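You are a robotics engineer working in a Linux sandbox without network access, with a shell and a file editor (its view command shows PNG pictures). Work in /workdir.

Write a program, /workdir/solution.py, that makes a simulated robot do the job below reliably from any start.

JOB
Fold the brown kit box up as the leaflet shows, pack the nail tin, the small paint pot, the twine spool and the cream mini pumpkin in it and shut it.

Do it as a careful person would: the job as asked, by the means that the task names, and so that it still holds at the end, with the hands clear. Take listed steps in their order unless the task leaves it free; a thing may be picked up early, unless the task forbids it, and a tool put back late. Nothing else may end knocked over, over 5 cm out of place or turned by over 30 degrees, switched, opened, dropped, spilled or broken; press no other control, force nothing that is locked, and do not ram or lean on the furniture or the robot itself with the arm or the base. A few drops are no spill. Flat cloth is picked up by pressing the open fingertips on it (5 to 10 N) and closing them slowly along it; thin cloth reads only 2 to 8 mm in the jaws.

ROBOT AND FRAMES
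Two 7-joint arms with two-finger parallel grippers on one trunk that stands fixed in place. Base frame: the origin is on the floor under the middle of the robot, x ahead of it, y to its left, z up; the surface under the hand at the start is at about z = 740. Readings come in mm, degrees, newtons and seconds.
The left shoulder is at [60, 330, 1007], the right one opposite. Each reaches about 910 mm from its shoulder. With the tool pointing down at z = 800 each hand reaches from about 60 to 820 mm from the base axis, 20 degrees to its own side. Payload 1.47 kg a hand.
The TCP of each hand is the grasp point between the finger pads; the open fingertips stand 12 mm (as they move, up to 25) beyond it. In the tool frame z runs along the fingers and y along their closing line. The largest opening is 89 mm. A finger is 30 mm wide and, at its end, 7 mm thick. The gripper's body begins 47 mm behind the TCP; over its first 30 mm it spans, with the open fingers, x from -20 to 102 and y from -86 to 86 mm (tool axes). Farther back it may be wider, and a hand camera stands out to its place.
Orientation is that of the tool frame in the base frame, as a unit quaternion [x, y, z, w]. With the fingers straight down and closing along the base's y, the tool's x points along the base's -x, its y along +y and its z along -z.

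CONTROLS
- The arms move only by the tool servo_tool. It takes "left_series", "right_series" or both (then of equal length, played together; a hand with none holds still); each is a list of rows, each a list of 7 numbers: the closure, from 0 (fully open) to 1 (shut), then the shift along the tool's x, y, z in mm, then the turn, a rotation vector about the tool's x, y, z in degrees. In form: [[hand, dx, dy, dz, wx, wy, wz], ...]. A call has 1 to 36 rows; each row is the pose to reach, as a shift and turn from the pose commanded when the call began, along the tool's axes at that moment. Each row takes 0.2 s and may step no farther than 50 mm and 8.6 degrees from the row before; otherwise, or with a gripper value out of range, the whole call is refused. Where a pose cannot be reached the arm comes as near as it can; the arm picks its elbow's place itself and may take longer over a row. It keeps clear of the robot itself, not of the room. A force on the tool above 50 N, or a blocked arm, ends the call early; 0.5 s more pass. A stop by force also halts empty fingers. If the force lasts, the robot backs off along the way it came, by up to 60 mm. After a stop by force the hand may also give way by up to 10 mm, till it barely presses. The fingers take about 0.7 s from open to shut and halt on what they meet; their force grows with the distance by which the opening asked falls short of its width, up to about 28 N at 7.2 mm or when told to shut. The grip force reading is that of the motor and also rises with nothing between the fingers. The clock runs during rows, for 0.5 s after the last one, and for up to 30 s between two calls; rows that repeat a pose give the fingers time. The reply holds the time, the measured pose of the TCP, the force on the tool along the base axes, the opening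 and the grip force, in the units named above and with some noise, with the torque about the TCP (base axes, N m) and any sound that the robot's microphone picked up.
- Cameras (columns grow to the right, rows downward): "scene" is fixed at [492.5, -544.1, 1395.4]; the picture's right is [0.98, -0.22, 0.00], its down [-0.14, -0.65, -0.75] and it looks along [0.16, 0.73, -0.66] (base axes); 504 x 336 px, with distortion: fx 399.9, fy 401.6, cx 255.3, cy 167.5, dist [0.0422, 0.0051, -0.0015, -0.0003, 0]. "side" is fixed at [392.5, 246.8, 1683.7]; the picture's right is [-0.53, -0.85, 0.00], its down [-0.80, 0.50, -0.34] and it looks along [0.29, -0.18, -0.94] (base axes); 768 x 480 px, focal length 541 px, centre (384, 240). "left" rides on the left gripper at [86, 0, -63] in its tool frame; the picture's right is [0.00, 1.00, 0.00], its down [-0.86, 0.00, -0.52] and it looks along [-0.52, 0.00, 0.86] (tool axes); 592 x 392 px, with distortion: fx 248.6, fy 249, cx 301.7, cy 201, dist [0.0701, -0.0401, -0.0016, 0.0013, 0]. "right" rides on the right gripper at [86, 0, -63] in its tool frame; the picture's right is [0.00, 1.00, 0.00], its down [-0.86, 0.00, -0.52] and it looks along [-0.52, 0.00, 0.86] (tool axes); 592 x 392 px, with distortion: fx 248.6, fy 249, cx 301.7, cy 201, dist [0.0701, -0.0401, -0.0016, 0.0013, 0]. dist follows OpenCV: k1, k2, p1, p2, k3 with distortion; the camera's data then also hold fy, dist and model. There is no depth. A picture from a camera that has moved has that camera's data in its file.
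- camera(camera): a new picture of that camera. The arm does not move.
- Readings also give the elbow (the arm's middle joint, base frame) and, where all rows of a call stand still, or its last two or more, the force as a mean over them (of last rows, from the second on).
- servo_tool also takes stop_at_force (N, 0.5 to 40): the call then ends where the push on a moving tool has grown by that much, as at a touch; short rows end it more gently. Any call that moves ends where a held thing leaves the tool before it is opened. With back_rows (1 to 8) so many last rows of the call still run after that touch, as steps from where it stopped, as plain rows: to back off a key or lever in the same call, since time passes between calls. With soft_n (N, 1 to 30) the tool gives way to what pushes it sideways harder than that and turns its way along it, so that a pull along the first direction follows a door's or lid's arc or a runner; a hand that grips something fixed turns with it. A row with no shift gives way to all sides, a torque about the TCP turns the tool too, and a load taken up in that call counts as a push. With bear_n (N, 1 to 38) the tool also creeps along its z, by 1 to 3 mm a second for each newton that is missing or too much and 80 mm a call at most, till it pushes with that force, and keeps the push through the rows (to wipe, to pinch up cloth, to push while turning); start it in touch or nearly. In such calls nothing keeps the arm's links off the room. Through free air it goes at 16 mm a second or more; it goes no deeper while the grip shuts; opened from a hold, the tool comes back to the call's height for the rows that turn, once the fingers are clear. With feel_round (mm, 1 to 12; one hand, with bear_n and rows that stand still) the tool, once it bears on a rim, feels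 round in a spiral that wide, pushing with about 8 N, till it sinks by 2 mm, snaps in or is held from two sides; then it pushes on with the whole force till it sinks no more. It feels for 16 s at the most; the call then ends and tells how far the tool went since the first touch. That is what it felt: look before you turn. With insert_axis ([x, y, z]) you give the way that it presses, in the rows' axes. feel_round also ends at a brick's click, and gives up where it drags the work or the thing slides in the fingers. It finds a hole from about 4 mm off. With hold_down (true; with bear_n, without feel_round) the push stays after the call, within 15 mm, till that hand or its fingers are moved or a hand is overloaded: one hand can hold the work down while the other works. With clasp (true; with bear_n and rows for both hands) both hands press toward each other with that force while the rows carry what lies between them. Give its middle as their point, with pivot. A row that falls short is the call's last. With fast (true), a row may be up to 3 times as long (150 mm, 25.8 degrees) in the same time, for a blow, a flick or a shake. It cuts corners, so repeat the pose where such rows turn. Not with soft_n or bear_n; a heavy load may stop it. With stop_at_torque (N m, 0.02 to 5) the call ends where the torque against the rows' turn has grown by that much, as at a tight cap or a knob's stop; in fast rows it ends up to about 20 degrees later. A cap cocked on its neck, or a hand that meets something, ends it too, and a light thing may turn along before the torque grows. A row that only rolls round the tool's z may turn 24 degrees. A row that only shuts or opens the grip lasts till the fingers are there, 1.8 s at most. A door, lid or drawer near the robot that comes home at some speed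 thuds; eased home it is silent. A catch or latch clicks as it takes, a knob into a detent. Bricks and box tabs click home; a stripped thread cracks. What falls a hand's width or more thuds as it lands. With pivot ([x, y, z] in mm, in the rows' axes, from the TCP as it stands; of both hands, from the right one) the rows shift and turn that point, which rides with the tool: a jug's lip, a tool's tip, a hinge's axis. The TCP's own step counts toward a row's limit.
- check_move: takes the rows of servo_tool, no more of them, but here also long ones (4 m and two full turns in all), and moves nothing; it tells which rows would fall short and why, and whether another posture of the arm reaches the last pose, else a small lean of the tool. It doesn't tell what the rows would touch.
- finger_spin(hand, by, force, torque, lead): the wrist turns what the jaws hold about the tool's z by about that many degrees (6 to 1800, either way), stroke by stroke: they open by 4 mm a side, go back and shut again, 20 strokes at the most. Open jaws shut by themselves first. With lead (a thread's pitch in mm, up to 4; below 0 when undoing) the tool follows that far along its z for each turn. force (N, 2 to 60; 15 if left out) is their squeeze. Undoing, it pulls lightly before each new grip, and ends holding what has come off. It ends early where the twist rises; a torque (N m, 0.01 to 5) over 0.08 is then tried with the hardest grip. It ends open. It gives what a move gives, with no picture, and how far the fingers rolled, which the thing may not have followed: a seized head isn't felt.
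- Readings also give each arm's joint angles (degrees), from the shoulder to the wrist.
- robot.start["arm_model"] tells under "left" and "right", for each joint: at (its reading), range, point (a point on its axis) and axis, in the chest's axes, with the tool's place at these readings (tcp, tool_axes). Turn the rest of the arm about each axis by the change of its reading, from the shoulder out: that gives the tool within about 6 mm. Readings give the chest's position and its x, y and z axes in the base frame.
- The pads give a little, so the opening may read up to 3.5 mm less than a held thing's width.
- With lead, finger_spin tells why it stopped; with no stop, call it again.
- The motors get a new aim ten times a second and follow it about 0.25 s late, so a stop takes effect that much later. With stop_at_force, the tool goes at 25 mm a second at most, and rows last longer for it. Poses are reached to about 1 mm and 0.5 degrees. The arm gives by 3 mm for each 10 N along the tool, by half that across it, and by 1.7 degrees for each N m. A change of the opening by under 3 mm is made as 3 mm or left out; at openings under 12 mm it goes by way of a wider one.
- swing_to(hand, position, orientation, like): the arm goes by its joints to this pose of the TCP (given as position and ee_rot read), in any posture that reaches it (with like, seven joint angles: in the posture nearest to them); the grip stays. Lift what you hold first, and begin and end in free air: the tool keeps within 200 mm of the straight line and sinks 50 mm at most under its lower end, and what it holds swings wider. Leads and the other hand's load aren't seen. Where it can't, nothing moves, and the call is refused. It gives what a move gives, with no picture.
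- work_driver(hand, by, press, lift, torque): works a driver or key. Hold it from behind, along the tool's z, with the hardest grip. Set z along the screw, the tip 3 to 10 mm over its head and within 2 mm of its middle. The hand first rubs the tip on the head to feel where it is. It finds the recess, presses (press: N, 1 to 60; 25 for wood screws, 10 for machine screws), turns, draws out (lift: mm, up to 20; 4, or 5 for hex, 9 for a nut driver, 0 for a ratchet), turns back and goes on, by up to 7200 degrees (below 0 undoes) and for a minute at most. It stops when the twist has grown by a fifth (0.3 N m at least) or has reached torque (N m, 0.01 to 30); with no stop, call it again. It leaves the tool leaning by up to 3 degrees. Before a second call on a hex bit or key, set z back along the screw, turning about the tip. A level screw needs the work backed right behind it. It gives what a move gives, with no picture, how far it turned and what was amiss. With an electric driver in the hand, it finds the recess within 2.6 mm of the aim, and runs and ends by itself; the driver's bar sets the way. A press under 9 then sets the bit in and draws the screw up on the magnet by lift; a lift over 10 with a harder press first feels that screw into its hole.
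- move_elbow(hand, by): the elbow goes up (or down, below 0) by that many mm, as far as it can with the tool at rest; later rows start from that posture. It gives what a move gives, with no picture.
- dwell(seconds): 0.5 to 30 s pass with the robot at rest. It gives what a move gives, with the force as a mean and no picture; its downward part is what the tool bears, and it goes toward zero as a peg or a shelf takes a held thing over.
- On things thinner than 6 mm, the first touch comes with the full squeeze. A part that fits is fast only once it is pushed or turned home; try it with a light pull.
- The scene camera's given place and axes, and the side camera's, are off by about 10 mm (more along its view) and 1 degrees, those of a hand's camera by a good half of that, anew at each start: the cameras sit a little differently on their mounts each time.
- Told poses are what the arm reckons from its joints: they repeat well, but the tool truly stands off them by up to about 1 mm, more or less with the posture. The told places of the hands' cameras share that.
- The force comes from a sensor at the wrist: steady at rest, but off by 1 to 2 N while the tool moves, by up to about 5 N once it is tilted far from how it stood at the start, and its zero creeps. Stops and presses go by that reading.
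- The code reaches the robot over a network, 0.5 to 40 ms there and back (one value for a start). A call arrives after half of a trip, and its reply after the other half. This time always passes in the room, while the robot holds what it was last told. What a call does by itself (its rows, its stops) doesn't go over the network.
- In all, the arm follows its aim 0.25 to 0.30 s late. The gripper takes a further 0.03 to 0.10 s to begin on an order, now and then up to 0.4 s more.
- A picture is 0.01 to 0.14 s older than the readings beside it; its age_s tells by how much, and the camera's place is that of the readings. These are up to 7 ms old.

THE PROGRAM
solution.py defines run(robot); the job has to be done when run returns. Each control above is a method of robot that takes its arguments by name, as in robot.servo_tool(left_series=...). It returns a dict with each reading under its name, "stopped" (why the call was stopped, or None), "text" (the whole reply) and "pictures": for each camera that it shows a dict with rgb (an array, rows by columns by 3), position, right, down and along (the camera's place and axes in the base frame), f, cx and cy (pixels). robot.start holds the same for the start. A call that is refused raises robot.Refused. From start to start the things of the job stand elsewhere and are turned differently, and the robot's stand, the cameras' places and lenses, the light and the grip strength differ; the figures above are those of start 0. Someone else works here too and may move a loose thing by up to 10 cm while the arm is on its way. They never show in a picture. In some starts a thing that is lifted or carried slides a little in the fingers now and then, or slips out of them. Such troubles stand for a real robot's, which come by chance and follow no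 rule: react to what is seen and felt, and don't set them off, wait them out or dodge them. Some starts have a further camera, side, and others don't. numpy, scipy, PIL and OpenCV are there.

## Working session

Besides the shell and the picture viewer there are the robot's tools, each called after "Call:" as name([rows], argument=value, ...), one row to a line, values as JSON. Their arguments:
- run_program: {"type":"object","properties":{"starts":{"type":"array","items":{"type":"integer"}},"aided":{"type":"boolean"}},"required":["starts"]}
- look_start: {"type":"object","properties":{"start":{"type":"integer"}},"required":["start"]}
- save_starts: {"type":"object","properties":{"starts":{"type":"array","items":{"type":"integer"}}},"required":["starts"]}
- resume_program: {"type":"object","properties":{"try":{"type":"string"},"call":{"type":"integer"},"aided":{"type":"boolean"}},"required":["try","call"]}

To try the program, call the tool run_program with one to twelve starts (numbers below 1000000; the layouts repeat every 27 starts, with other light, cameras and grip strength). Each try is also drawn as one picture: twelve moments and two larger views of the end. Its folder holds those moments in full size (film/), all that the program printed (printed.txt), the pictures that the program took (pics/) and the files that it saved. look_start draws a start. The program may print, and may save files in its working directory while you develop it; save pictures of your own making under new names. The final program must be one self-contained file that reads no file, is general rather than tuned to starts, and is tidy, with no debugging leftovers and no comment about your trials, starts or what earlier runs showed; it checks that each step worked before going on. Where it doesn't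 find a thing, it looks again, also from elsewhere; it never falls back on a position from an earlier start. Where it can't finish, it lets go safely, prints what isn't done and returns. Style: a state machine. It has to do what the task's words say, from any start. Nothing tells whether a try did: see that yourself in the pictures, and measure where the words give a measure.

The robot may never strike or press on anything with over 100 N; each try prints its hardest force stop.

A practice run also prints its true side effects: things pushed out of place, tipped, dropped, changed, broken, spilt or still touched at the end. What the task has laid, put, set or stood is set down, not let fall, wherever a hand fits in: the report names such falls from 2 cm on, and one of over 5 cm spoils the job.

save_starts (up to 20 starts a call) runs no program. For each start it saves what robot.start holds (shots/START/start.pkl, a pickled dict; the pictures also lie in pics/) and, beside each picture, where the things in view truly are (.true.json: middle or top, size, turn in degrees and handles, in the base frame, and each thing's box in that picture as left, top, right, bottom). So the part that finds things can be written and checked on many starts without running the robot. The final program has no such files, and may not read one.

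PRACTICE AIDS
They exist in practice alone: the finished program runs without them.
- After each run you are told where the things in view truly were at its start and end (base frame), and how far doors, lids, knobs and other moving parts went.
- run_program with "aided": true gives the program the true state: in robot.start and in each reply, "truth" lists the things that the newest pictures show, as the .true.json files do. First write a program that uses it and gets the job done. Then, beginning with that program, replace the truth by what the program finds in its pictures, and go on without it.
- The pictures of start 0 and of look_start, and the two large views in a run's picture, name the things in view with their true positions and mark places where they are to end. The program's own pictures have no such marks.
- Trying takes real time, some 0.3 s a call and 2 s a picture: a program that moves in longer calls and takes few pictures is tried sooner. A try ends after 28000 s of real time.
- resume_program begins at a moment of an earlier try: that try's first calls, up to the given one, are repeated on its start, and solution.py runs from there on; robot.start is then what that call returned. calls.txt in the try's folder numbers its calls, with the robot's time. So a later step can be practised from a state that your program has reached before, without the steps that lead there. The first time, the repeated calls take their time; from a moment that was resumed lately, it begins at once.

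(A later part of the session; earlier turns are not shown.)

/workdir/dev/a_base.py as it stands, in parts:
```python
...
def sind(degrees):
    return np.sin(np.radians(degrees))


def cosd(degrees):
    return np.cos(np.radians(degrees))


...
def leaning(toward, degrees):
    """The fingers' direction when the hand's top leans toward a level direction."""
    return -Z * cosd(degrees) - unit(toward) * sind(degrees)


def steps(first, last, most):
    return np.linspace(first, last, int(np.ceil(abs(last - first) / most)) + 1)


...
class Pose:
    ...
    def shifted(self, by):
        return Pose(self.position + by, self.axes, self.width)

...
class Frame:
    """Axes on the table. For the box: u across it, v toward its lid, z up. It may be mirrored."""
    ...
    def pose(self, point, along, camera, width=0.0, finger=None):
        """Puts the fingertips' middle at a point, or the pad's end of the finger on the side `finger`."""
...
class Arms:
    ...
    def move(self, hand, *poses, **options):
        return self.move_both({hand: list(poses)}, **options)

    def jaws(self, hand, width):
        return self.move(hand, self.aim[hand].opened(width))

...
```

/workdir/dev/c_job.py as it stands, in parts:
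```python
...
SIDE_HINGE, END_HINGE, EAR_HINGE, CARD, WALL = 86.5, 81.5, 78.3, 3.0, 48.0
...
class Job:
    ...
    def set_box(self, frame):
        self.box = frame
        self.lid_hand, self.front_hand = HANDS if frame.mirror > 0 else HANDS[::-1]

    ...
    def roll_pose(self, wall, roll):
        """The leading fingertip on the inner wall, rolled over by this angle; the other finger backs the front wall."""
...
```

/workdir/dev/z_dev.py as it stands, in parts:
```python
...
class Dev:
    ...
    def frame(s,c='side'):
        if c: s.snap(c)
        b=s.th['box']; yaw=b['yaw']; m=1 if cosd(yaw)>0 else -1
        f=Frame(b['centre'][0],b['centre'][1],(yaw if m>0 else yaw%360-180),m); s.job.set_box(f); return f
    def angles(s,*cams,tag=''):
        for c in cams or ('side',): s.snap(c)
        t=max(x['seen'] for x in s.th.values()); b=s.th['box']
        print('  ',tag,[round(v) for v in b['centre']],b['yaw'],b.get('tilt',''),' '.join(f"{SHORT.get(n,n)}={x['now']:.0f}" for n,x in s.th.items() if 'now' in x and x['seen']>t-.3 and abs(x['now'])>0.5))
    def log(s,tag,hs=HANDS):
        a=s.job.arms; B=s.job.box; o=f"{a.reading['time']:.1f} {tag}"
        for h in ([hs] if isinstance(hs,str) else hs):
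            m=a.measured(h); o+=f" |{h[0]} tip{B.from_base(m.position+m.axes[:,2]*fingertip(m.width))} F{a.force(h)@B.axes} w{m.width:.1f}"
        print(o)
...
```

```bash
cd /workdir; cat > dev/v.py <<'EOF'
import cv2,glob,sys,numpy as np
# v.py pattern scale [ncols]: newest run's pictures matching pattern
run=sorted(glob.glob('/workdir/runs/*'))[-1] if len(sys.argv)<5 else glob.glob('/workdir/runs/'+sys.argv[4]+'*')[0]
fs=sorted(sum([glob.glob(f'{run}/pics/*{p}.png') for p in sys.argv[1].split(',')],[])); k=float(sys.argv[2]); n=int(sys.argv[3]) if len(sys.argv)>3 else 2
ims=[cv2.resize(cv2.imread(f),(int(592*k),int(392*k)),interpolation=cv2.INTER_CUBIC) for f in fs]
for im,f in zip(ims,fs): cv2.putText(im,f.split('/')[-1],(5,18),0,.6,(0,0,255),2)
ims+=[ims[0]*0]*(-len(ims)%n)
cv2.imwrite('/workdir/pics/a.png',np.vstack([np.hstack(ims[i:i+n]) for i in range(0,len(ims),n)])); print(run,[f.split('/')[-1] for f in fs])
EOF
python3 dev/v.py left 2 1
```

```text
/workdir/runs/026_start15 ['185_left.png']
```

View /workdir/pics/a.png

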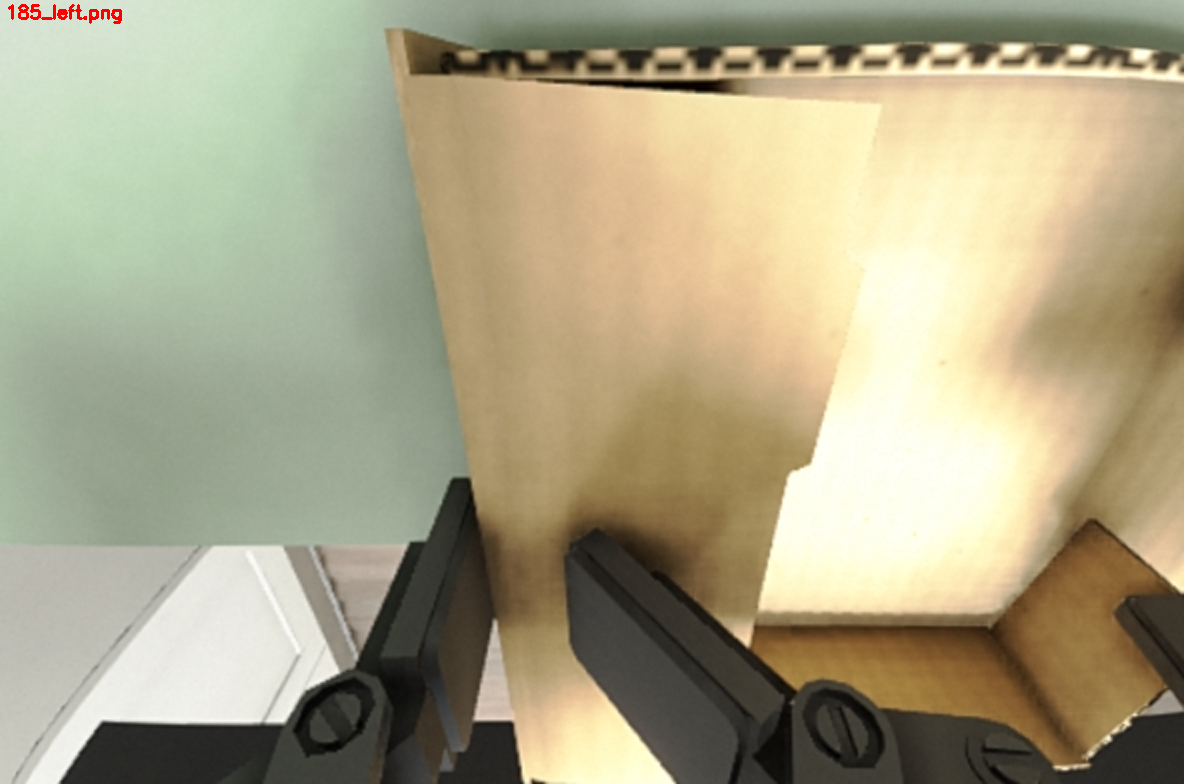

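```bash
cd /workdir; cat dev/a_base.py; cat dev/z_dev.py; cat dev/mk.sh
```

```text
import numpy as np
import cv2
from scipy.optimize import least_squares
from scipy.spatial.transform import Rotation

TABLE = 740.0
HANDS = ("left", "right")
U, V, Z = np.eye(3)
OPEN = 88.9


class Trouble(Exception):
    """A step did not work."""


# ---------------------------------------------------------------- geometry

def sind(degrees):
    return np.sin(np.radians(degrees))


def cosd(degrees):
    return np.cos(np.radians(degrees))


def unit(vector):
    vector = np.asarray(vector, float)
    return vector / np.linalg.norm(vector)


def turn(axis, degrees):
    return Rotation.from_rotvec(unit(axis) * np.radians(degrees)).as_matrix()


def leaning(toward, degrees):
    """The fingers' direction when the hand's top leans toward a level direction."""
    return -Z * cosd(degrees) - unit(toward) * sind(degrees)


def steps(first, last, most):
    return np.linspace(first, last, int(np.ceil(abs(last - first) / most)) + 1)


def fingertip(width):
    """How far the fingertips stand beyond the TCP at this opening."""
    return np.sqrt(55.0 ** 2 - (width / 2 - 9) ** 2) - 29.9


class Pose:
    """A TCP pose in the base frame, with the jaws' opening."""

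    def __init__(self, position, axes, width):
        self.position, self.axes, self.width = np.array(position, float), np.array(axes, float), width

    def shifted(self, by):
        return Pose(self.position + by, self.axes, self.width)

    def opened(self, width):
        return Pose(self.position, self.axes, width)


class Frame:
    """Axes on the table. For the box: u across it, v toward its lid, z up. It may be mirrored."""

    def __init__(self, x, y, heading, mirror=1):
        self.origin, self.heading, self.mirror = np.array([x, y, TABLE]), heading, mirror
        self.axes = turn(Z, heading) @ np.diag([1.0, mirror, 1.0])

    def to_base(self, points):
        return self.origin + np.asarray(points, float) @ self.axes.T

    def from_base(self, points):
        return (np.asarray(points, float) - self.origin) @ self.axes

    def pose(self, point, along, camera, width=0.0, finger=None):
        """Puts the fingertips' middle at a point, or the pad's end of the finger on the side `finger`."""
        z = unit(self.axes @ along)
        x = self.axes @ camera
        x = unit(x - z * (x @ z))
        y = np.cross(z, x)
        position = self.to_base(point) - z * fingertip(width)
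        if finger is not None:
            position -= y * np.sign(y @ (self.axes @ finger)) * width / 2
        return Pose(position, np.column_stack([x, y, z]), width)


# ---------------------------------------------------------------- the arms

class Arms:
    """Moves the hands through poses and keeps the newest readings."""

    def __init__(self, robot):
        self.robot, self.reading = robot, robot.start
        self.aim = {hand: self.measured(hand) for hand in HANDS}

    def measured(self, hand):
        axes = Rotation.from_quat(self.reading[hand + "_ee_rot"]).as_matrix()
        return Pose(self.reading[hand + "_position"], axes, self.width(hand))

    def width(self, hand):
        return float(np.clip(self.reading[hand + "_gripper_width"], 0, OPEN))

    def force(self, hand):
        return np.array(self.reading[hand + "_force"], float)

    def _rows(self, paths, pace):
        """Splits paths of equal length into rows that go in step."""
        rows = {hand: [] for hand in paths}
        last = {hand: self.aim[hand] for hand in paths}
        for goals in zip(*paths.values()):
            goals = dict(zip(paths, goals))
            spin = {hand: Rotation.from_matrix(last[hand].axes.T @ goals[hand].axes).as_rotvec() for hand in paths}
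            count = max(max(np.linalg.norm(goals[hand].position - last[hand].position) / pace,
                            np.degrees(np.linalg.norm(spin[hand])) / 7.5, 1) for hand in paths)
            count = int(np.ceil(count - 1e-6))
            for hand, goal in goals.items():
                first = last[hand]
                for part in np.arange(1, count + 1) / count:
                    rows[hand].append(Pose(first.position + part * (goal.position - first.position),
                                           first.axes @ Rotation.from_rotvec(part * spin[hand]).as_matrix(),
                                           first.width + part * (goal.width - first.width)))
            last = goals
        return rows

    def _row(self, hand, pose):
        start = self.aim[hand]
        spin = Rotation.from_matrix(start.axes.T @ pose.axes).as_rotvec(degrees=True)
        closure = np.clip(1 - pose.width / OPEN, 0, 1)
        return [float(value) for value in (closure, *((pose.position - start.position) @ start.axes), *spin)]

    def move_both(self, paths, pace=45.0, **options):
        """Plays the paths; `pace` is the longest step of a row. Tells why it stopped, or None."""
        rows = self._rows(paths, pace)
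        while any(rows.values()):
            series = {hand: [self._row(hand, pose) for pose in poses[:36]] for hand, poses in rows.items()}
            spun = np.max([np.linalg.norm(np.array(part)[:, 4:], axis=1) for part in series.values()], axis=0)
            count = int(np.argmax(spun > 90)) if spun.max() > 90 else len(spun)
            self.reading = self.robot.servo_tool(
                **{hand + "_series": part[:count] for hand, part in series.items()}, **options)
            stopped = self.reading["stopped"] or ("out of reach" if "out of reach" in self.reading["text"] else None)
            for hand, poses in rows.items():
                self.aim[hand] = poses[count - 1]
                del poses[:count]
            if stopped:
                for hand in HANDS if self.reading["stopped"] else rows:
                    self.aim[hand] = self.measured(hand).opened(self.aim[hand].width)
                return stopped
        return None

    def move(self, hand, *poses, **options):
        return self.move_both({hand: list(poses)}, **options)

    def jaws(self, hand, width):
        return self.move(hand, self.aim[hand].opened(width))

    def wait(self, seconds):
        self.reading = self.robot.dwell(seconds=seconds)

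    def posture(self, hand, pose):
        """Joint angles of a relaxed, elbow-up posture for a pose."""
        side = 1 if hand == "left" else -1
        wrist = pose.position - 247 * pose.axes[:, 2]
        ahead, inward = wrist[0] - 60, 330 - side * wrist[1]
        bearing = np.degrees(np.arctan2(inward, ahead))
        camera = np.degrees(np.arctan2(-side * pose.axes[1, 0], pose.axes[0, 0]))
        reach = np.hypot(ahead, inward)
        shoulder = np.interp(reach, [300, 600, 700], [-8, 38, 60])
        elbow = np.interp(reach, [300, 600, 700], [163, 95, 55])
        return [bearing, shoulder, 0.0, elbow, 0.0, 180 - shoulder - elbow, (bearing - camera + 180) % 360 - 180]

    def swing(self, hand, pose):
        orientation = Rotation.from_matrix(pose.axes).as_quat()
        self.reading = self.robot.swing_to(hand=hand, position=pose.position.tolist(), orientation=orientation.tolist(),
                                           like=[float(angle) for angle in self.posture(hand, pose)])
        self.aim[hand] = self.measured(hand).opened(self.aim[hand].width)

# ---------------------------------------------------------------- dev harness
import pickle
np.set_printoptions(precision=1, suppress=True, linewidth=200)
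SHORT={'left side':'sL','right side':'sR','left front ear':'feL','right front ear':'feR','left back ear':'beL','right back ear':'beR','front wall':'front','wall top':'top','inner wall':'inner','back wall':'back','lid':'lid','left lid wing':'wL','right lid wing':'wR','lid flap':'flap'}
class Dev:
    def __init__(s,job):
        s.job=job; s.th={}; s.take(job.arms.robot.start); job.dev=s; s.quiet=False
        a=job.arms; mb=a.move_both
        def move_both(paths,*k,**kw):
            r=mb(paths,*k,**kw)
            ex=[l[:200] for l in a.reading['text'].split('\n') if not l.startswith(('left_','right_','time','chest')) and 'joints allow' not in l]
            if r or ex: s.log('!! '+str(r)+' '+' / '.join(ex),list(paths))
            return r
        a.move_both=move_both
        for h in HANDS:
            if a.aim[h].width<2.5: a.aim[h].width=0.
    def take(s,rep):
        t=rep.get('truth')
        if t:
            if isinstance(t,dict): t=t.get('things',t)
            for x in t: s.th[x['name'].replace('brown kit box','').strip() or 'box']=dict(x,seen=rep.get('time',s.job.arms.reading['time']))
    def snap(s,c,name=None):
        rep=s.job.arms.robot.camera(camera=c); s.take(rep); pic=rep['pictures'][c]
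        if name: pickle.dump(dict(pic,state={k:v for k,v in s.job.arms.reading.items() if k!='pictures'},truth=rep.get('truth')),open(name+'.pkl','wb'))
        return pic
    def frame(s,c='side'):
        if c: s.snap(c)
        b=s.th['box']; yaw=b['yaw']; m=1 if cosd(yaw)>0 else -1
        f=Frame(b['centre'][0],b['centre'][1],(yaw if m>0 else yaw%360-180),m); s.job.set_box(f); return f
    def angles(s,*cams,tag=''):
        for c in cams or ('side',): s.snap(c)
        t=max(x['seen'] for x in s.th.values()); b=s.th['box']
        print('  ',tag,[round(v) for v in b['centre']],b['yaw'],b.get('tilt',''),' '.join(f"{SHORT.get(n,n)}={x['now']:.0f}" for n,x in s.th.items() if 'now' in x and x['seen']>t-.3 and abs(x['now'])>0.5))
    def log(s,tag,hs=HANDS):
        a=s.job.arms; B=s.job.box; o=f"{a.reading['time']:.1f} {tag}"
        for h in ([hs] if isinstance(hs,str) else hs):
            m=a.measured(h); o+=f" |{h[0]} tip{B.from_base(m.position+m.axes[:,2]*fingertip(m.width))} F{a.force(h)@B.axes} w{m.width:.1f}"
        print(o)
    def joints(s,h): print('   q',h,np.array(s.job.arms.reading[h+'_joint angles']).round())
#!/bin/bash
# usage: dev/mk.sh < test run
cd /workdir; cat dev/a_base.py $(ls dev/b_*.py 2>/dev/null) dev/c_job.py dev/z_dev.py > solution.py; cat >> solution.py; python3 -c "import ast;ast.parse(open('/workdir/solution.py').read())"
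```

```bash
cd /workdir; cat dev/c_job.py; ls runs; ls pics | head -100
```

```text
# ---------------------------------------------------------------- the job

SIDE_HINGE, END_HINGE, EAR_HINGE, CARD, WALL = 86.5, 81.5, 78.3, 3.0, 48.0
CLEAR = 115.0
INSIDE_EDGE = 46.0


class Job:
    def __init__(self, robot):
        self.arms = Arms(robot)
        self.box = None
        self.pressed = {}

    def set_box(self, frame):
        self.box = frame
        self.lid_hand, self.front_hand = HANDS if frame.mirror > 0 else HANDS[::-1]

    def outward(self, hand):
        """The direction along the box toward this hand's end."""
        return V if hand == self.lid_hand else -V

    def press(self, poses, force):
        """Goes down to poses that just touch, then on till each hand bears this force, straight down."""
        arms = self.arms
        arms.move_both({hand: [pose.shifted(10 * Z)] for hand, pose in poses.items()})
        free = {hand: arms.force(hand) for hand in poses}
        offsets = {hand: np.array([-0.1, 0, -0.55]) * force for hand in poses}
        for _ in range(5):
            arms.move_both({hand: [pose.shifted(offsets[hand])] for hand, pose in poses.items()}, pace=8)
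            self.pressed.update(offsets)
            borne = {hand: arms.force(hand) - free[hand] for hand in poses}
            if all(f[2] > 0.85 * force and np.hypot(*f[:2]) < 0.5 + 0.07 * force for f in borne.values()):
                return
            for hand, f in borne.items():
                offsets[hand] = offsets[hand] + np.append(0.6 * f[:2], -np.clip((force - f[2]) / 1.6, -3, 6))
        if min(f[2] for f in borne.values()) < force / 2:
            raise Trouble("nothing under the fingers to press on")

    def rise(self, *hands, height=CLEAR):
        """Eases off what the hands press on and takes them straight up."""
        arms = self.arms
        for _ in range(2):
            paths = {}
            for hand in hands:
                eased = arms.aim[hand].shifted(-self.pressed.pop(hand, 0 * Z))
                tips = eased.position[2] + eased.axes[2, 2] * fingertip(eased.width) - TABLE
                paths[hand] = [eased, eased.shifted(5 * Z), eased.shifted(max(height - tips, 5) * Z)]
            if not arms.move_both(paths):
                return

    def park(self, hand):
        self.rise(hand)
        side = 1 if hand == "left" else -1
        self.arms.swing(hand, Frame(430, 330 * side, 0).pose(220 * Z, -Z, U, self.arms.aim[hand].width))

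    def holding_pose(self, frame, hand, u, away):
        out = self.outward(hand)
        return frame.pose(u * U + away * out + 6.5 * Z, leaning(out, 30), U)

    def drag(self, goal):
        """Slides the flat blank to another place with a hand on its front wall and one on its back wall."""
        arms, start = self.arms, self.box
        poses = {hand: self.holding_pose(start, hand, 0, 108) for hand in HANDS}
        for hand in HANDS:
            arms.swing(hand, poses[hand].shifted(CLEAR * Z))
        self.press(poses, 10)
        count = max(np.linalg.norm(goal.origin - start.origin) / 14, abs(goal.heading - start.heading) / 4)
        frames = [Frame(*(start.origin + part * (goal.origin - start.origin))[:2],
                        start.heading + part * (goal.heading - start.heading), start.mirror)
                  for part in steps(0, 1, 1 / max(count, 1))]
        arms.move_both({hand: [self.holding_pose(frame, hand, 0, 108).shifted(self.pressed[hand]) for frame in frames]
                        for hand in HANDS})
        self.rise(*HANDS)

    def hold_down(self, hand, u=0.0, away=32.0):
        """Holds the box's bottom down with shut fingers that lean out of the other hand's way."""
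        pose = self.holding_pose(self.box, hand, u, away)
        self.travel(hand, pose.shifted(CLEAR * Z))
        self.press({hand: pose}, 25)

    def travel(self, hand, pose):
        """Goes through free air: by the joints where the hand has far to go or to turn."""
        aim = self.arms.aim[hand]
        spin = np.degrees(Rotation.from_matrix(aim.axes.T @ pose.axes).magnitude())
        if spin > 60 or np.linalg.norm(pose.position - aim.position) > 250:
            self.arms.swing(hand, pose)
        self.arms.move(hand, pose)

    def under_edge(self, hinge, out, length, angle, lean, camera, width=OPEN, bite=13.0):
        """The pose in which the outer pad bears a panel that stands at this angle: on its edge, later on its face."""
        along = out * cosd(angle) + Z * sind(angle)
        edge = hinge + Z * CARD / 2 + length * along + CARD / 2 * (out * sind(angle) - Z * cosd(angle))
        slope = along if angle > 90 - lean else -leaning(out, lean)
        return self.box.pose(edge - bite * slope, leaning(out, lean), camera, width, out)

    def near_side(self):
        arms, hand = self.arms, self.front_hand

        def bearing(angle):
            return self.under_edge(-SIDE_HINGE * U - 45 * V, -U, 48.5, angle, 28, -V, bite=15)

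        self.hold_down(self.lid_hand, 20)
        below = bearing(0).shifted(-13 * Z)
        above = below.shifted(-70 * below.axes[:, 2])
        self.travel(hand, above.shifted(60 * Z))
        arms.move(hand, above, below, *[bearing(angle) for angle in steps(0, 143, 9)])
        arms.wait(8)
        arms.move(hand, *[bearing(angle) for angle in steps(143, 62, 12)])
        self.rise(*HANDS)

    def crease_side(self, sign, first, last):
        arms, hand = self.arms, self.front_hand

        def bearing(angle):
            return self.under_edge(sign * SIDE_HINGE * U - 45 * V, sign * U, 48.5, angle, 28, -V, bite=13)

        self.travel(hand, bearing(first).shifted(45 * Z))
        for a0,a1 in ((first,140),(140,155),(155,last)):
            arms.move(hand, *[bearing(angle) for angle in steps(a0, a1, 9)]); self.dev.log('side',hand); self.dev.angles()
        arms.wait(6)
        arms.move(hand, *[bearing(angle) for angle in steps(last, 75, 12)])
        self.rise(hand, height=90); self.dev.angles()

    def side_grip(self, frame, sign, angle, tilt=0.0, width=0.0):
        """A pose on the near (-1) or far (1) side at its angle, with the blank tipped over the table's edge."""
        tip = turn(V, -tilt)
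        along = sign * U * cosd(angle) + Z * sind(angle)
        point = (INSIDE_EDGE + sign * SIDE_HINGE) * U - sign * 50 * V + Z * CARD / 2 + 21 * along
        return frame.pose(tip @ point - INSIDE_EDGE * U, -tip @ along, -sign * V, width)

    def far_side(self, angle, goal):
        arms, holder, hand = self.arms, self.lid_hand, self.front_hand
        grip = self.side_grip(self.box, -1, angle, width=30)
        astride = self.side_grip(goal, 1, 47, 17, OPEN)
        self.travel(hand, astride.shifted(50 * Z + 8 * goal.axes[:, 0]))
        self.travel(holder, grip.shifted(-90 * grip.axes[:, 2]))
        arms.move(holder, grip)
        arms.move(holder, self.side_grip(self.box, -1, angle))
        arms.move(holder, self.side_grip(goal, -1, angle), self.side_grip(goal, -1, angle, 17), pace=15)
        self.set_box(goal)
        arms.move(hand, astride.shifted(8 * goal.axes[:, 0]), astride)
        arms.move(hand, self.side_grip(goal, 1, 47, 17)); self.dev.log('0',hand)
        free = self.side_grip(goal, -1, angle, 17, 36)
        arms.move(holder, free)
        arms.move(holder, free.shifted(-60 * free.axes[:, 2]), free.shifted(-90 * free.axes[:, 2] + goal.axes @ (130 * V + 50 * Z)))
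        arms.move(hand, *[self.side_grip(goal, 1, angle) for angle in (*steps(64, 127, 7), *steps(120, 71, 7))])
        arms.jaws(hand, 30)
        self.rise(hand); self.dev.angles()

    def fold_ear(self, hand, sign, side_angle):
        """Takes an ear loosely between the fingers and turns it about its crease."""
        arms, out = self.arms, self.outward(hand)

        def on_ear(angle, width, tilt=88.0):
            up = sign * U * cosd(tilt) + Z * sind(tilt)
            along = out * cosd(angle) + (Z * cosd(tilt) - sign * U * sind(tilt)) * sind(angle)
            point = sign * SIDE_HINGE * U + EAR_HINGE * out + 26 * up + 39 * along
            return self.box.pose(point, -up, -sign * along, width)

        first = on_ear(0, 34, side_angle)
        self.travel(hand, first.shifted(-55 * first.axes[:, 2]))
        arms.move(hand, first)
        arms.move(hand, on_ear(0, 0, side_angle))
        arms.move(hand, *[on_ear(angle, 0) for angle in steps(0, 135, 7)])
        arms.wait(3)
        arms.move(hand, *[on_ear(angle, 0) for angle in steps(135, 86, 7)], on_ear(79, 0, side_angle))
        arms.jaws(hand, 30)
        self.rise(hand, height=80)

    def fold_ears(self, hand, holder):
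        self.rise(*HANDS)
        self.travel(hand, self.box.pose(-95 * U + 125 * self.outward(hand) + CLEAR * Z, -Z, self.outward(hand), 34))
        self.hold_down(holder, 0, 42)
        for sign in (-1, 1):
            self.fold_ear(hand, sign, 78)

    def front_wall(self):
        arms, hand = self.arms, self.front_hand

        def bearing(angle):
            across = np.interp(angle, [20, 60], [-70, -20])
            return self.under_edge(-END_HINGE * V + across * U, -V, 102, angle, 40, U, 40, 15)

        below = bearing(0).shifted(-8 * Z)
        above = below.shifted(-60 * below.axes[:, 2])
        self.travel(hand, above.shifted(50 * Z))
        arms.move(hand, above, below); self.dev.log('below',hand)
        for a0,a1 in ((0,45),(45,70),(70,92)):
            arms.move(hand, *[bearing(angle) for angle in steps(a0, a1, 7)]); self.dev.log('up',hand); self.dev.angles()
        arms.wait(2)
        arms.move(hand, *[bearing(angle) for angle in steps(92, 40, 13)])
        arms.move(hand, bearing(40).shifted(-50 * bearing(40).axes[:, 2])); self.dev.angles()

    def hold_sides(self):
        """Presses both back ears down with the open fingertips, which stands both sides upright."""
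        arms, hand = self.arms, self.lid_hand

        def on_ears(height, width):
            return self.box.pose(87 * V + height * Z, -Z, V, width)

        self.rise(hand)
        self.travel(hand, on_ears(CLEAR, OPEN))
        arms.move(hand, on_ears(62, OPEN)); self.dev.log('above',hand)
        arms.move(hand, on_ears(48, OPEN), pace=5); self.dev.log('touch',hand); self.dev.angles()
        arms.move(hand, on_ears(38, 64), pace=2); self.dev.log('in',hand); self.dev.angles()
        arms.move(hand, on_ears(30, 64).shifted([-2,0,0]), pace=3); self.dev.log('press',hand); self.dev.angles()
        self.pressed[hand]=np.array([-2,0,-10.])

    def roll_pose(self, wall, roll):
        """The leading fingertip on the inner wall, rolled over by this angle; the other finger backs the front wall."""
        def direction(angle):
            return -V * cosd(angle) + Z * sind(angle)
        reach = np.interp(roll, [140, 180], [34, 41])
        point = (-END_HINGE * V + Z * CARD / 2 + WALL * direction(wall) + 6.7 * direction(wall + roll / 2)
                 + reach * direction(wall + roll) + CARD / 2 * direction(wall + roll - 90))
        point = point - V * np.interp(roll, [60, 90], [7, 0])
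        backing = -END_HINGE - np.interp(roll, [95, 125, 150], [14, 4, 1.5])
        width = point[1] - backing if roll > 90 else 53
        return self.box.pose(point, leaning(-V, np.interp(roll, [10, 85], [35, 0])), U, width, V)

    def roll_in(self):
        arms, hand = self.arms, self.front_hand
        arms.move(hand, self.roll_pose(30, 0).shifted(self.box.axes @ (-35 * V + 20 * Z)))
        arms.move(hand, *[self.roll_pose(wall, 0) for wall in steps(30, 90, 10)]); self.dev.log('wall',hand); self.dev.angles()
        for a0,a1 in ((0,50),(50,90),(90,125),(125,150),(150,180)):
            arms.move(hand, *[self.roll_pose(90, roll) for roll in steps(a0, a1, 7)]); self.dev.log(f'roll {a1}',hand); self.dev.angles()
        arms.jaws(hand, 0); self.dev.log('shut',hand); self.dev.angles('right')
003_start0
004_start4
005_start15
006_start15
007_start15
008_start15
009_start15
010_start15
011_start15
012_start15
013_start15
014_start15
015_start15
016_start15
017_start15
018_start15
019_start15
020_start15
021_start15
022_start15
023_start15
024_start15
025_start15
026_start15
a.png
bl.png
blank.png
grip.png
leaf0.png
leaf1.png
leaf2.png
leaf3.png
side0.png
side1.png
side2.png
top.png
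```

```bash
cd /workdir; tail -5 solution.py; sed -n '/^def run/,$p' solution.py; cat runs/026_start15/printed.txt; tail -22 runs/025_start15/calls.txt | cut -c1-200; cat runs/025_start15/printed.txt
```

```text
            m=a.measured(h); o+=f" |{h[0]} tip{B.from_base(m.position+m.axes[:,2]*fingertip(m.width))} F{a.force(h)@B.axes} w{m.width:.1f}"
        print(o)
    def joints(s,h): print('   q',h,np.array(s.job.arms.reading[h+'_joint angles']).round())
def run(robot):
    j=Job(robot); d=Dev(j); d.frame('left'); a=j.arms; d.log('x'); d.angles('scene')
def run(robot):
    j=Job(robot); d=Dev(j); d.frame('left'); a=j.arms; d.log('x'); d.angles('scene')
229.9 x |l tip[  1.7 -68.4  39.5] F[-0.5 -2.5  8.2] w42.2 |r tip[ 2.4 83.5 34.2] F[0.2 0.1 7.1] w64.6
    [442, 65, 741] -180.0 0 inner=9 top=79 front=88 beL=79 beR=77 feL=90 feR=90 sL=92 sR=92
136 215.9 s servo_tool
137 217.1 s servo_tool
138 217.1 s camera
139 218.1 s servo_tool
140 218.1 s camera
141 219.3 s servo_tool
142 219.3 s camera
143 221.2 s servo_tool
144 223.1 s servo_tool
145 223.1 s camera
146 225.5 s servo_tool
147 225.5 s camera
148 227.5 s servo_tool
149 227.5 s camera
150 229.9 s servo_tool
151 229.9 s camera
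152 232.0 s servo_tool
153 232.0 s camera
154 233.8 s servo_tool
155 233.8 s camera
156 234.6 s servo_tool
157 234.6 s camera
215.9 above |r tip[ 0.5 87.3 61.8] F[-0.2  0.1  0.3] w88.9
217.1 touch |r tip[ 0.9 87.  49.9] F[-0.2  0.3  3.3] w88.9
    [442, 65, 741] -179.0 0 beL=77 beR=76 inner=1 sR=75 sL=77 top=1 feR=77 front=45
218.1 in |r tip[ 0.8 86.7 39. ] F[-0.   0.2  3. ] w62.7
    [442, 65, 741] -179.0 0 beL=77 beR=77 inner=1 sR=88 sL=92 top=1 feR=85 front=42
219.3 press |r tip[ 0.7 86.  35.2] F[ 0.4 -0.1  8.5] w64.3
    [442, 65, 742] -179.0 0 beL=79 beR=78 inner=1 sR=92 sL=92 top=1 feR=88 front=42
223.1 wall |l tip[  -0.1 -111.5   75.2] F[-0.3 -1.2  0. ] w53.1
    [442, 65, 744] -179.0 2 back=2 beL=79 beR=78 inner=3 sR=92 sL=92 top=4 feR=90 front=84 feL=90
225.5 roll 50 |l tip[  0.2 -86.7  73.2] F[-1.5 -2.7  3.1] w53.8
    [442, 65, 741] -180.0 0 beL=79 beR=77 inner=13 sR=92 sL=92 top=22 feR=90 front=90 feL=90
227.5 roll 90 |l tip[  1.  -67.1  58.9] F[-0.2 -0.2  4.3] w54.7
    [442, 65, 741] -180.0 0 beL=79 beR=77 inner=13 sR=92 sL=92 top=55 feR=90 front=90 feL=90
229.9 roll 125 |l tip[  1.9 -65.2  39.4] F[-0.5 -2.5  8.2] w42.2
    [442, 65, 741] -180.0 0 beL=79 beR=77 inner=9 sR=92 sL=92 top=79 feR=90 front=88 feL=90
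232.0 roll 150 |l tip[  3.  -68.8  27.6] F[-0.8 -2.9 10.9] w32.6
    [442, 62, 741] -180.0 0 beL=80 beR=79 inner=6 sR=92 sL=92 top=70 feR=90 front=90 feL=90
233.8 roll 180 |l tip[  3.2 -72.6  17.6] F[-1.4  3.3 14.3] w33.6
    [442, 63, 741] -180.0 0 beL=80 beR=79 inner=12 sR=92 sL=92 top=82 feR=90 front=86 feL=90
234.6 shut |l tip[  3.2 -72.6  17.6] F[-1.3  3.  14.4] w33.6
    [442, 63, 741] -180.0 0 beL=80 beR=79 inner=12 sR=92 sL=92 top=82 feR=90 front=86 feL=90
```

View /workdir/pics/a.png

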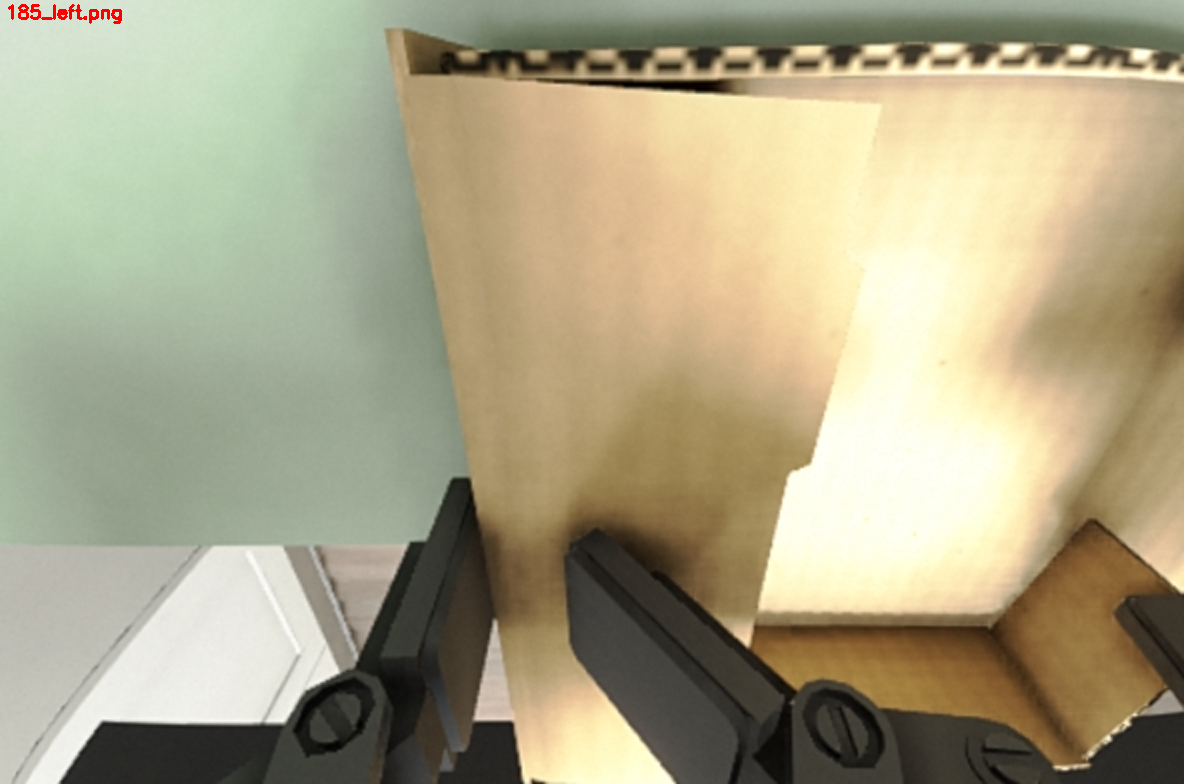

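View /workdir/pics/leaf3.png

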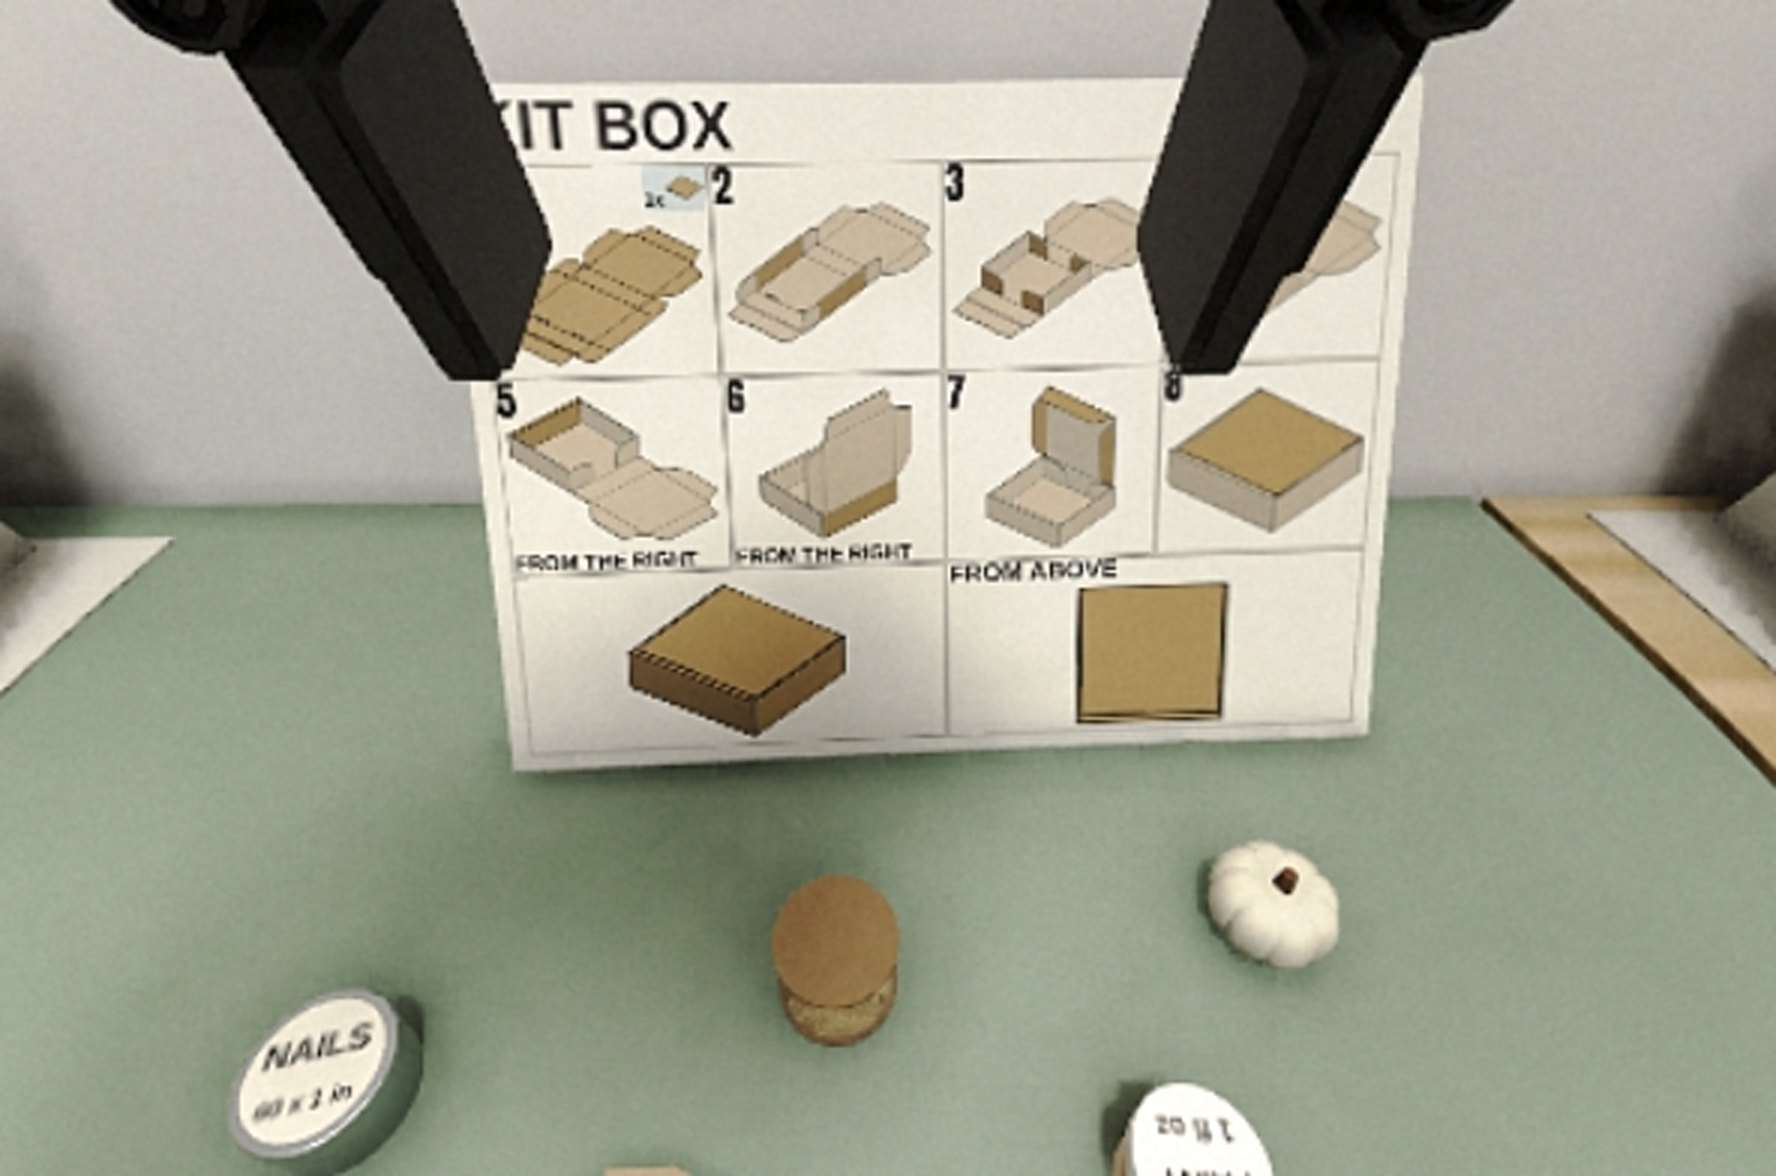

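```bash
cd /workdir; python3 - <<'EOF'
s=open('dev/c_job.py').read()
i=s.index('    def roll_pose')
s=s[:i]+'''    def roll_pose(self, wall, roll):
        """The leading fingertip on the inner wall, rolled over by this angle; the other finger backs the front wall."""
        def direction(angle):
            return -V * cosd(angle) + Z * sind(angle)
        reach = np.interp(roll, [0, 60, 90, 120, 180], [38, 46, 42, 37, 40])
        top = min(0.85 * roll, 88)
        point = (-END_HINGE * V + Z * CARD / 2 + WALL * direction(wall) + 6.7 * direction(wall + top)
                 + reach * direction(wall + roll) + CARD / 2 * direction(wall + roll - 90))
        point = point - V * np.interp(roll, [50, 80], [7, 0])
        lean = np.interp(roll, [90, 120, 150, 170], [40, 27, 10, 0])
        backing = -END_HINGE - np.interp(roll, [100, 150], [4, 1.5])
        width = (point[1] - backing) / cosd(lean) if roll > 85 else 66
        return self.box.pose(point, leaning(-V, lean), U, width, V)

    def roll_in(self):
        arms, hand = self.arms, self.front_hand
        arms.move(hand, self.roll_pose(45, 0).shifted(self.box.axes @ (-35 * V + 20 * Z)))
        arms.move(hand, *[self.roll_pose(wall, 0) for wall in steps(45, 90, 10)]); self.dev.log('wall',hand); self.dev.angles()
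        for a0,a1 in ((0,50),(50,90),(90,125),(125,150),(150,180)):
            arms.move(hand, *[self.roll_pose(90, roll) for roll in steps(a0, a1, 7)]); self.dev.log(f'roll {a1}',hand); self.dev.angles(hand)
        arms.jaws(hand, 0); self.dev.log('shut',hand); self.dev.angles(hand,'side')
'''
open('dev/c_job.py','w').write(s)
EOF
dev/mk.sh <<'EOF'
def run(robot):
    j=Job(robot); d=Dev(j); d.frame(); a=j.arms; d.log('x')
    j.set_box(Frame(442,65,1.0,-1))
    a.aim[j.lid_hand]=j.box.pose(87 * V + 30 * Z, -Z, V, 64).shifted([-2,0,0])
    j.roll_in()
EOF
```

```text
(no output)
```

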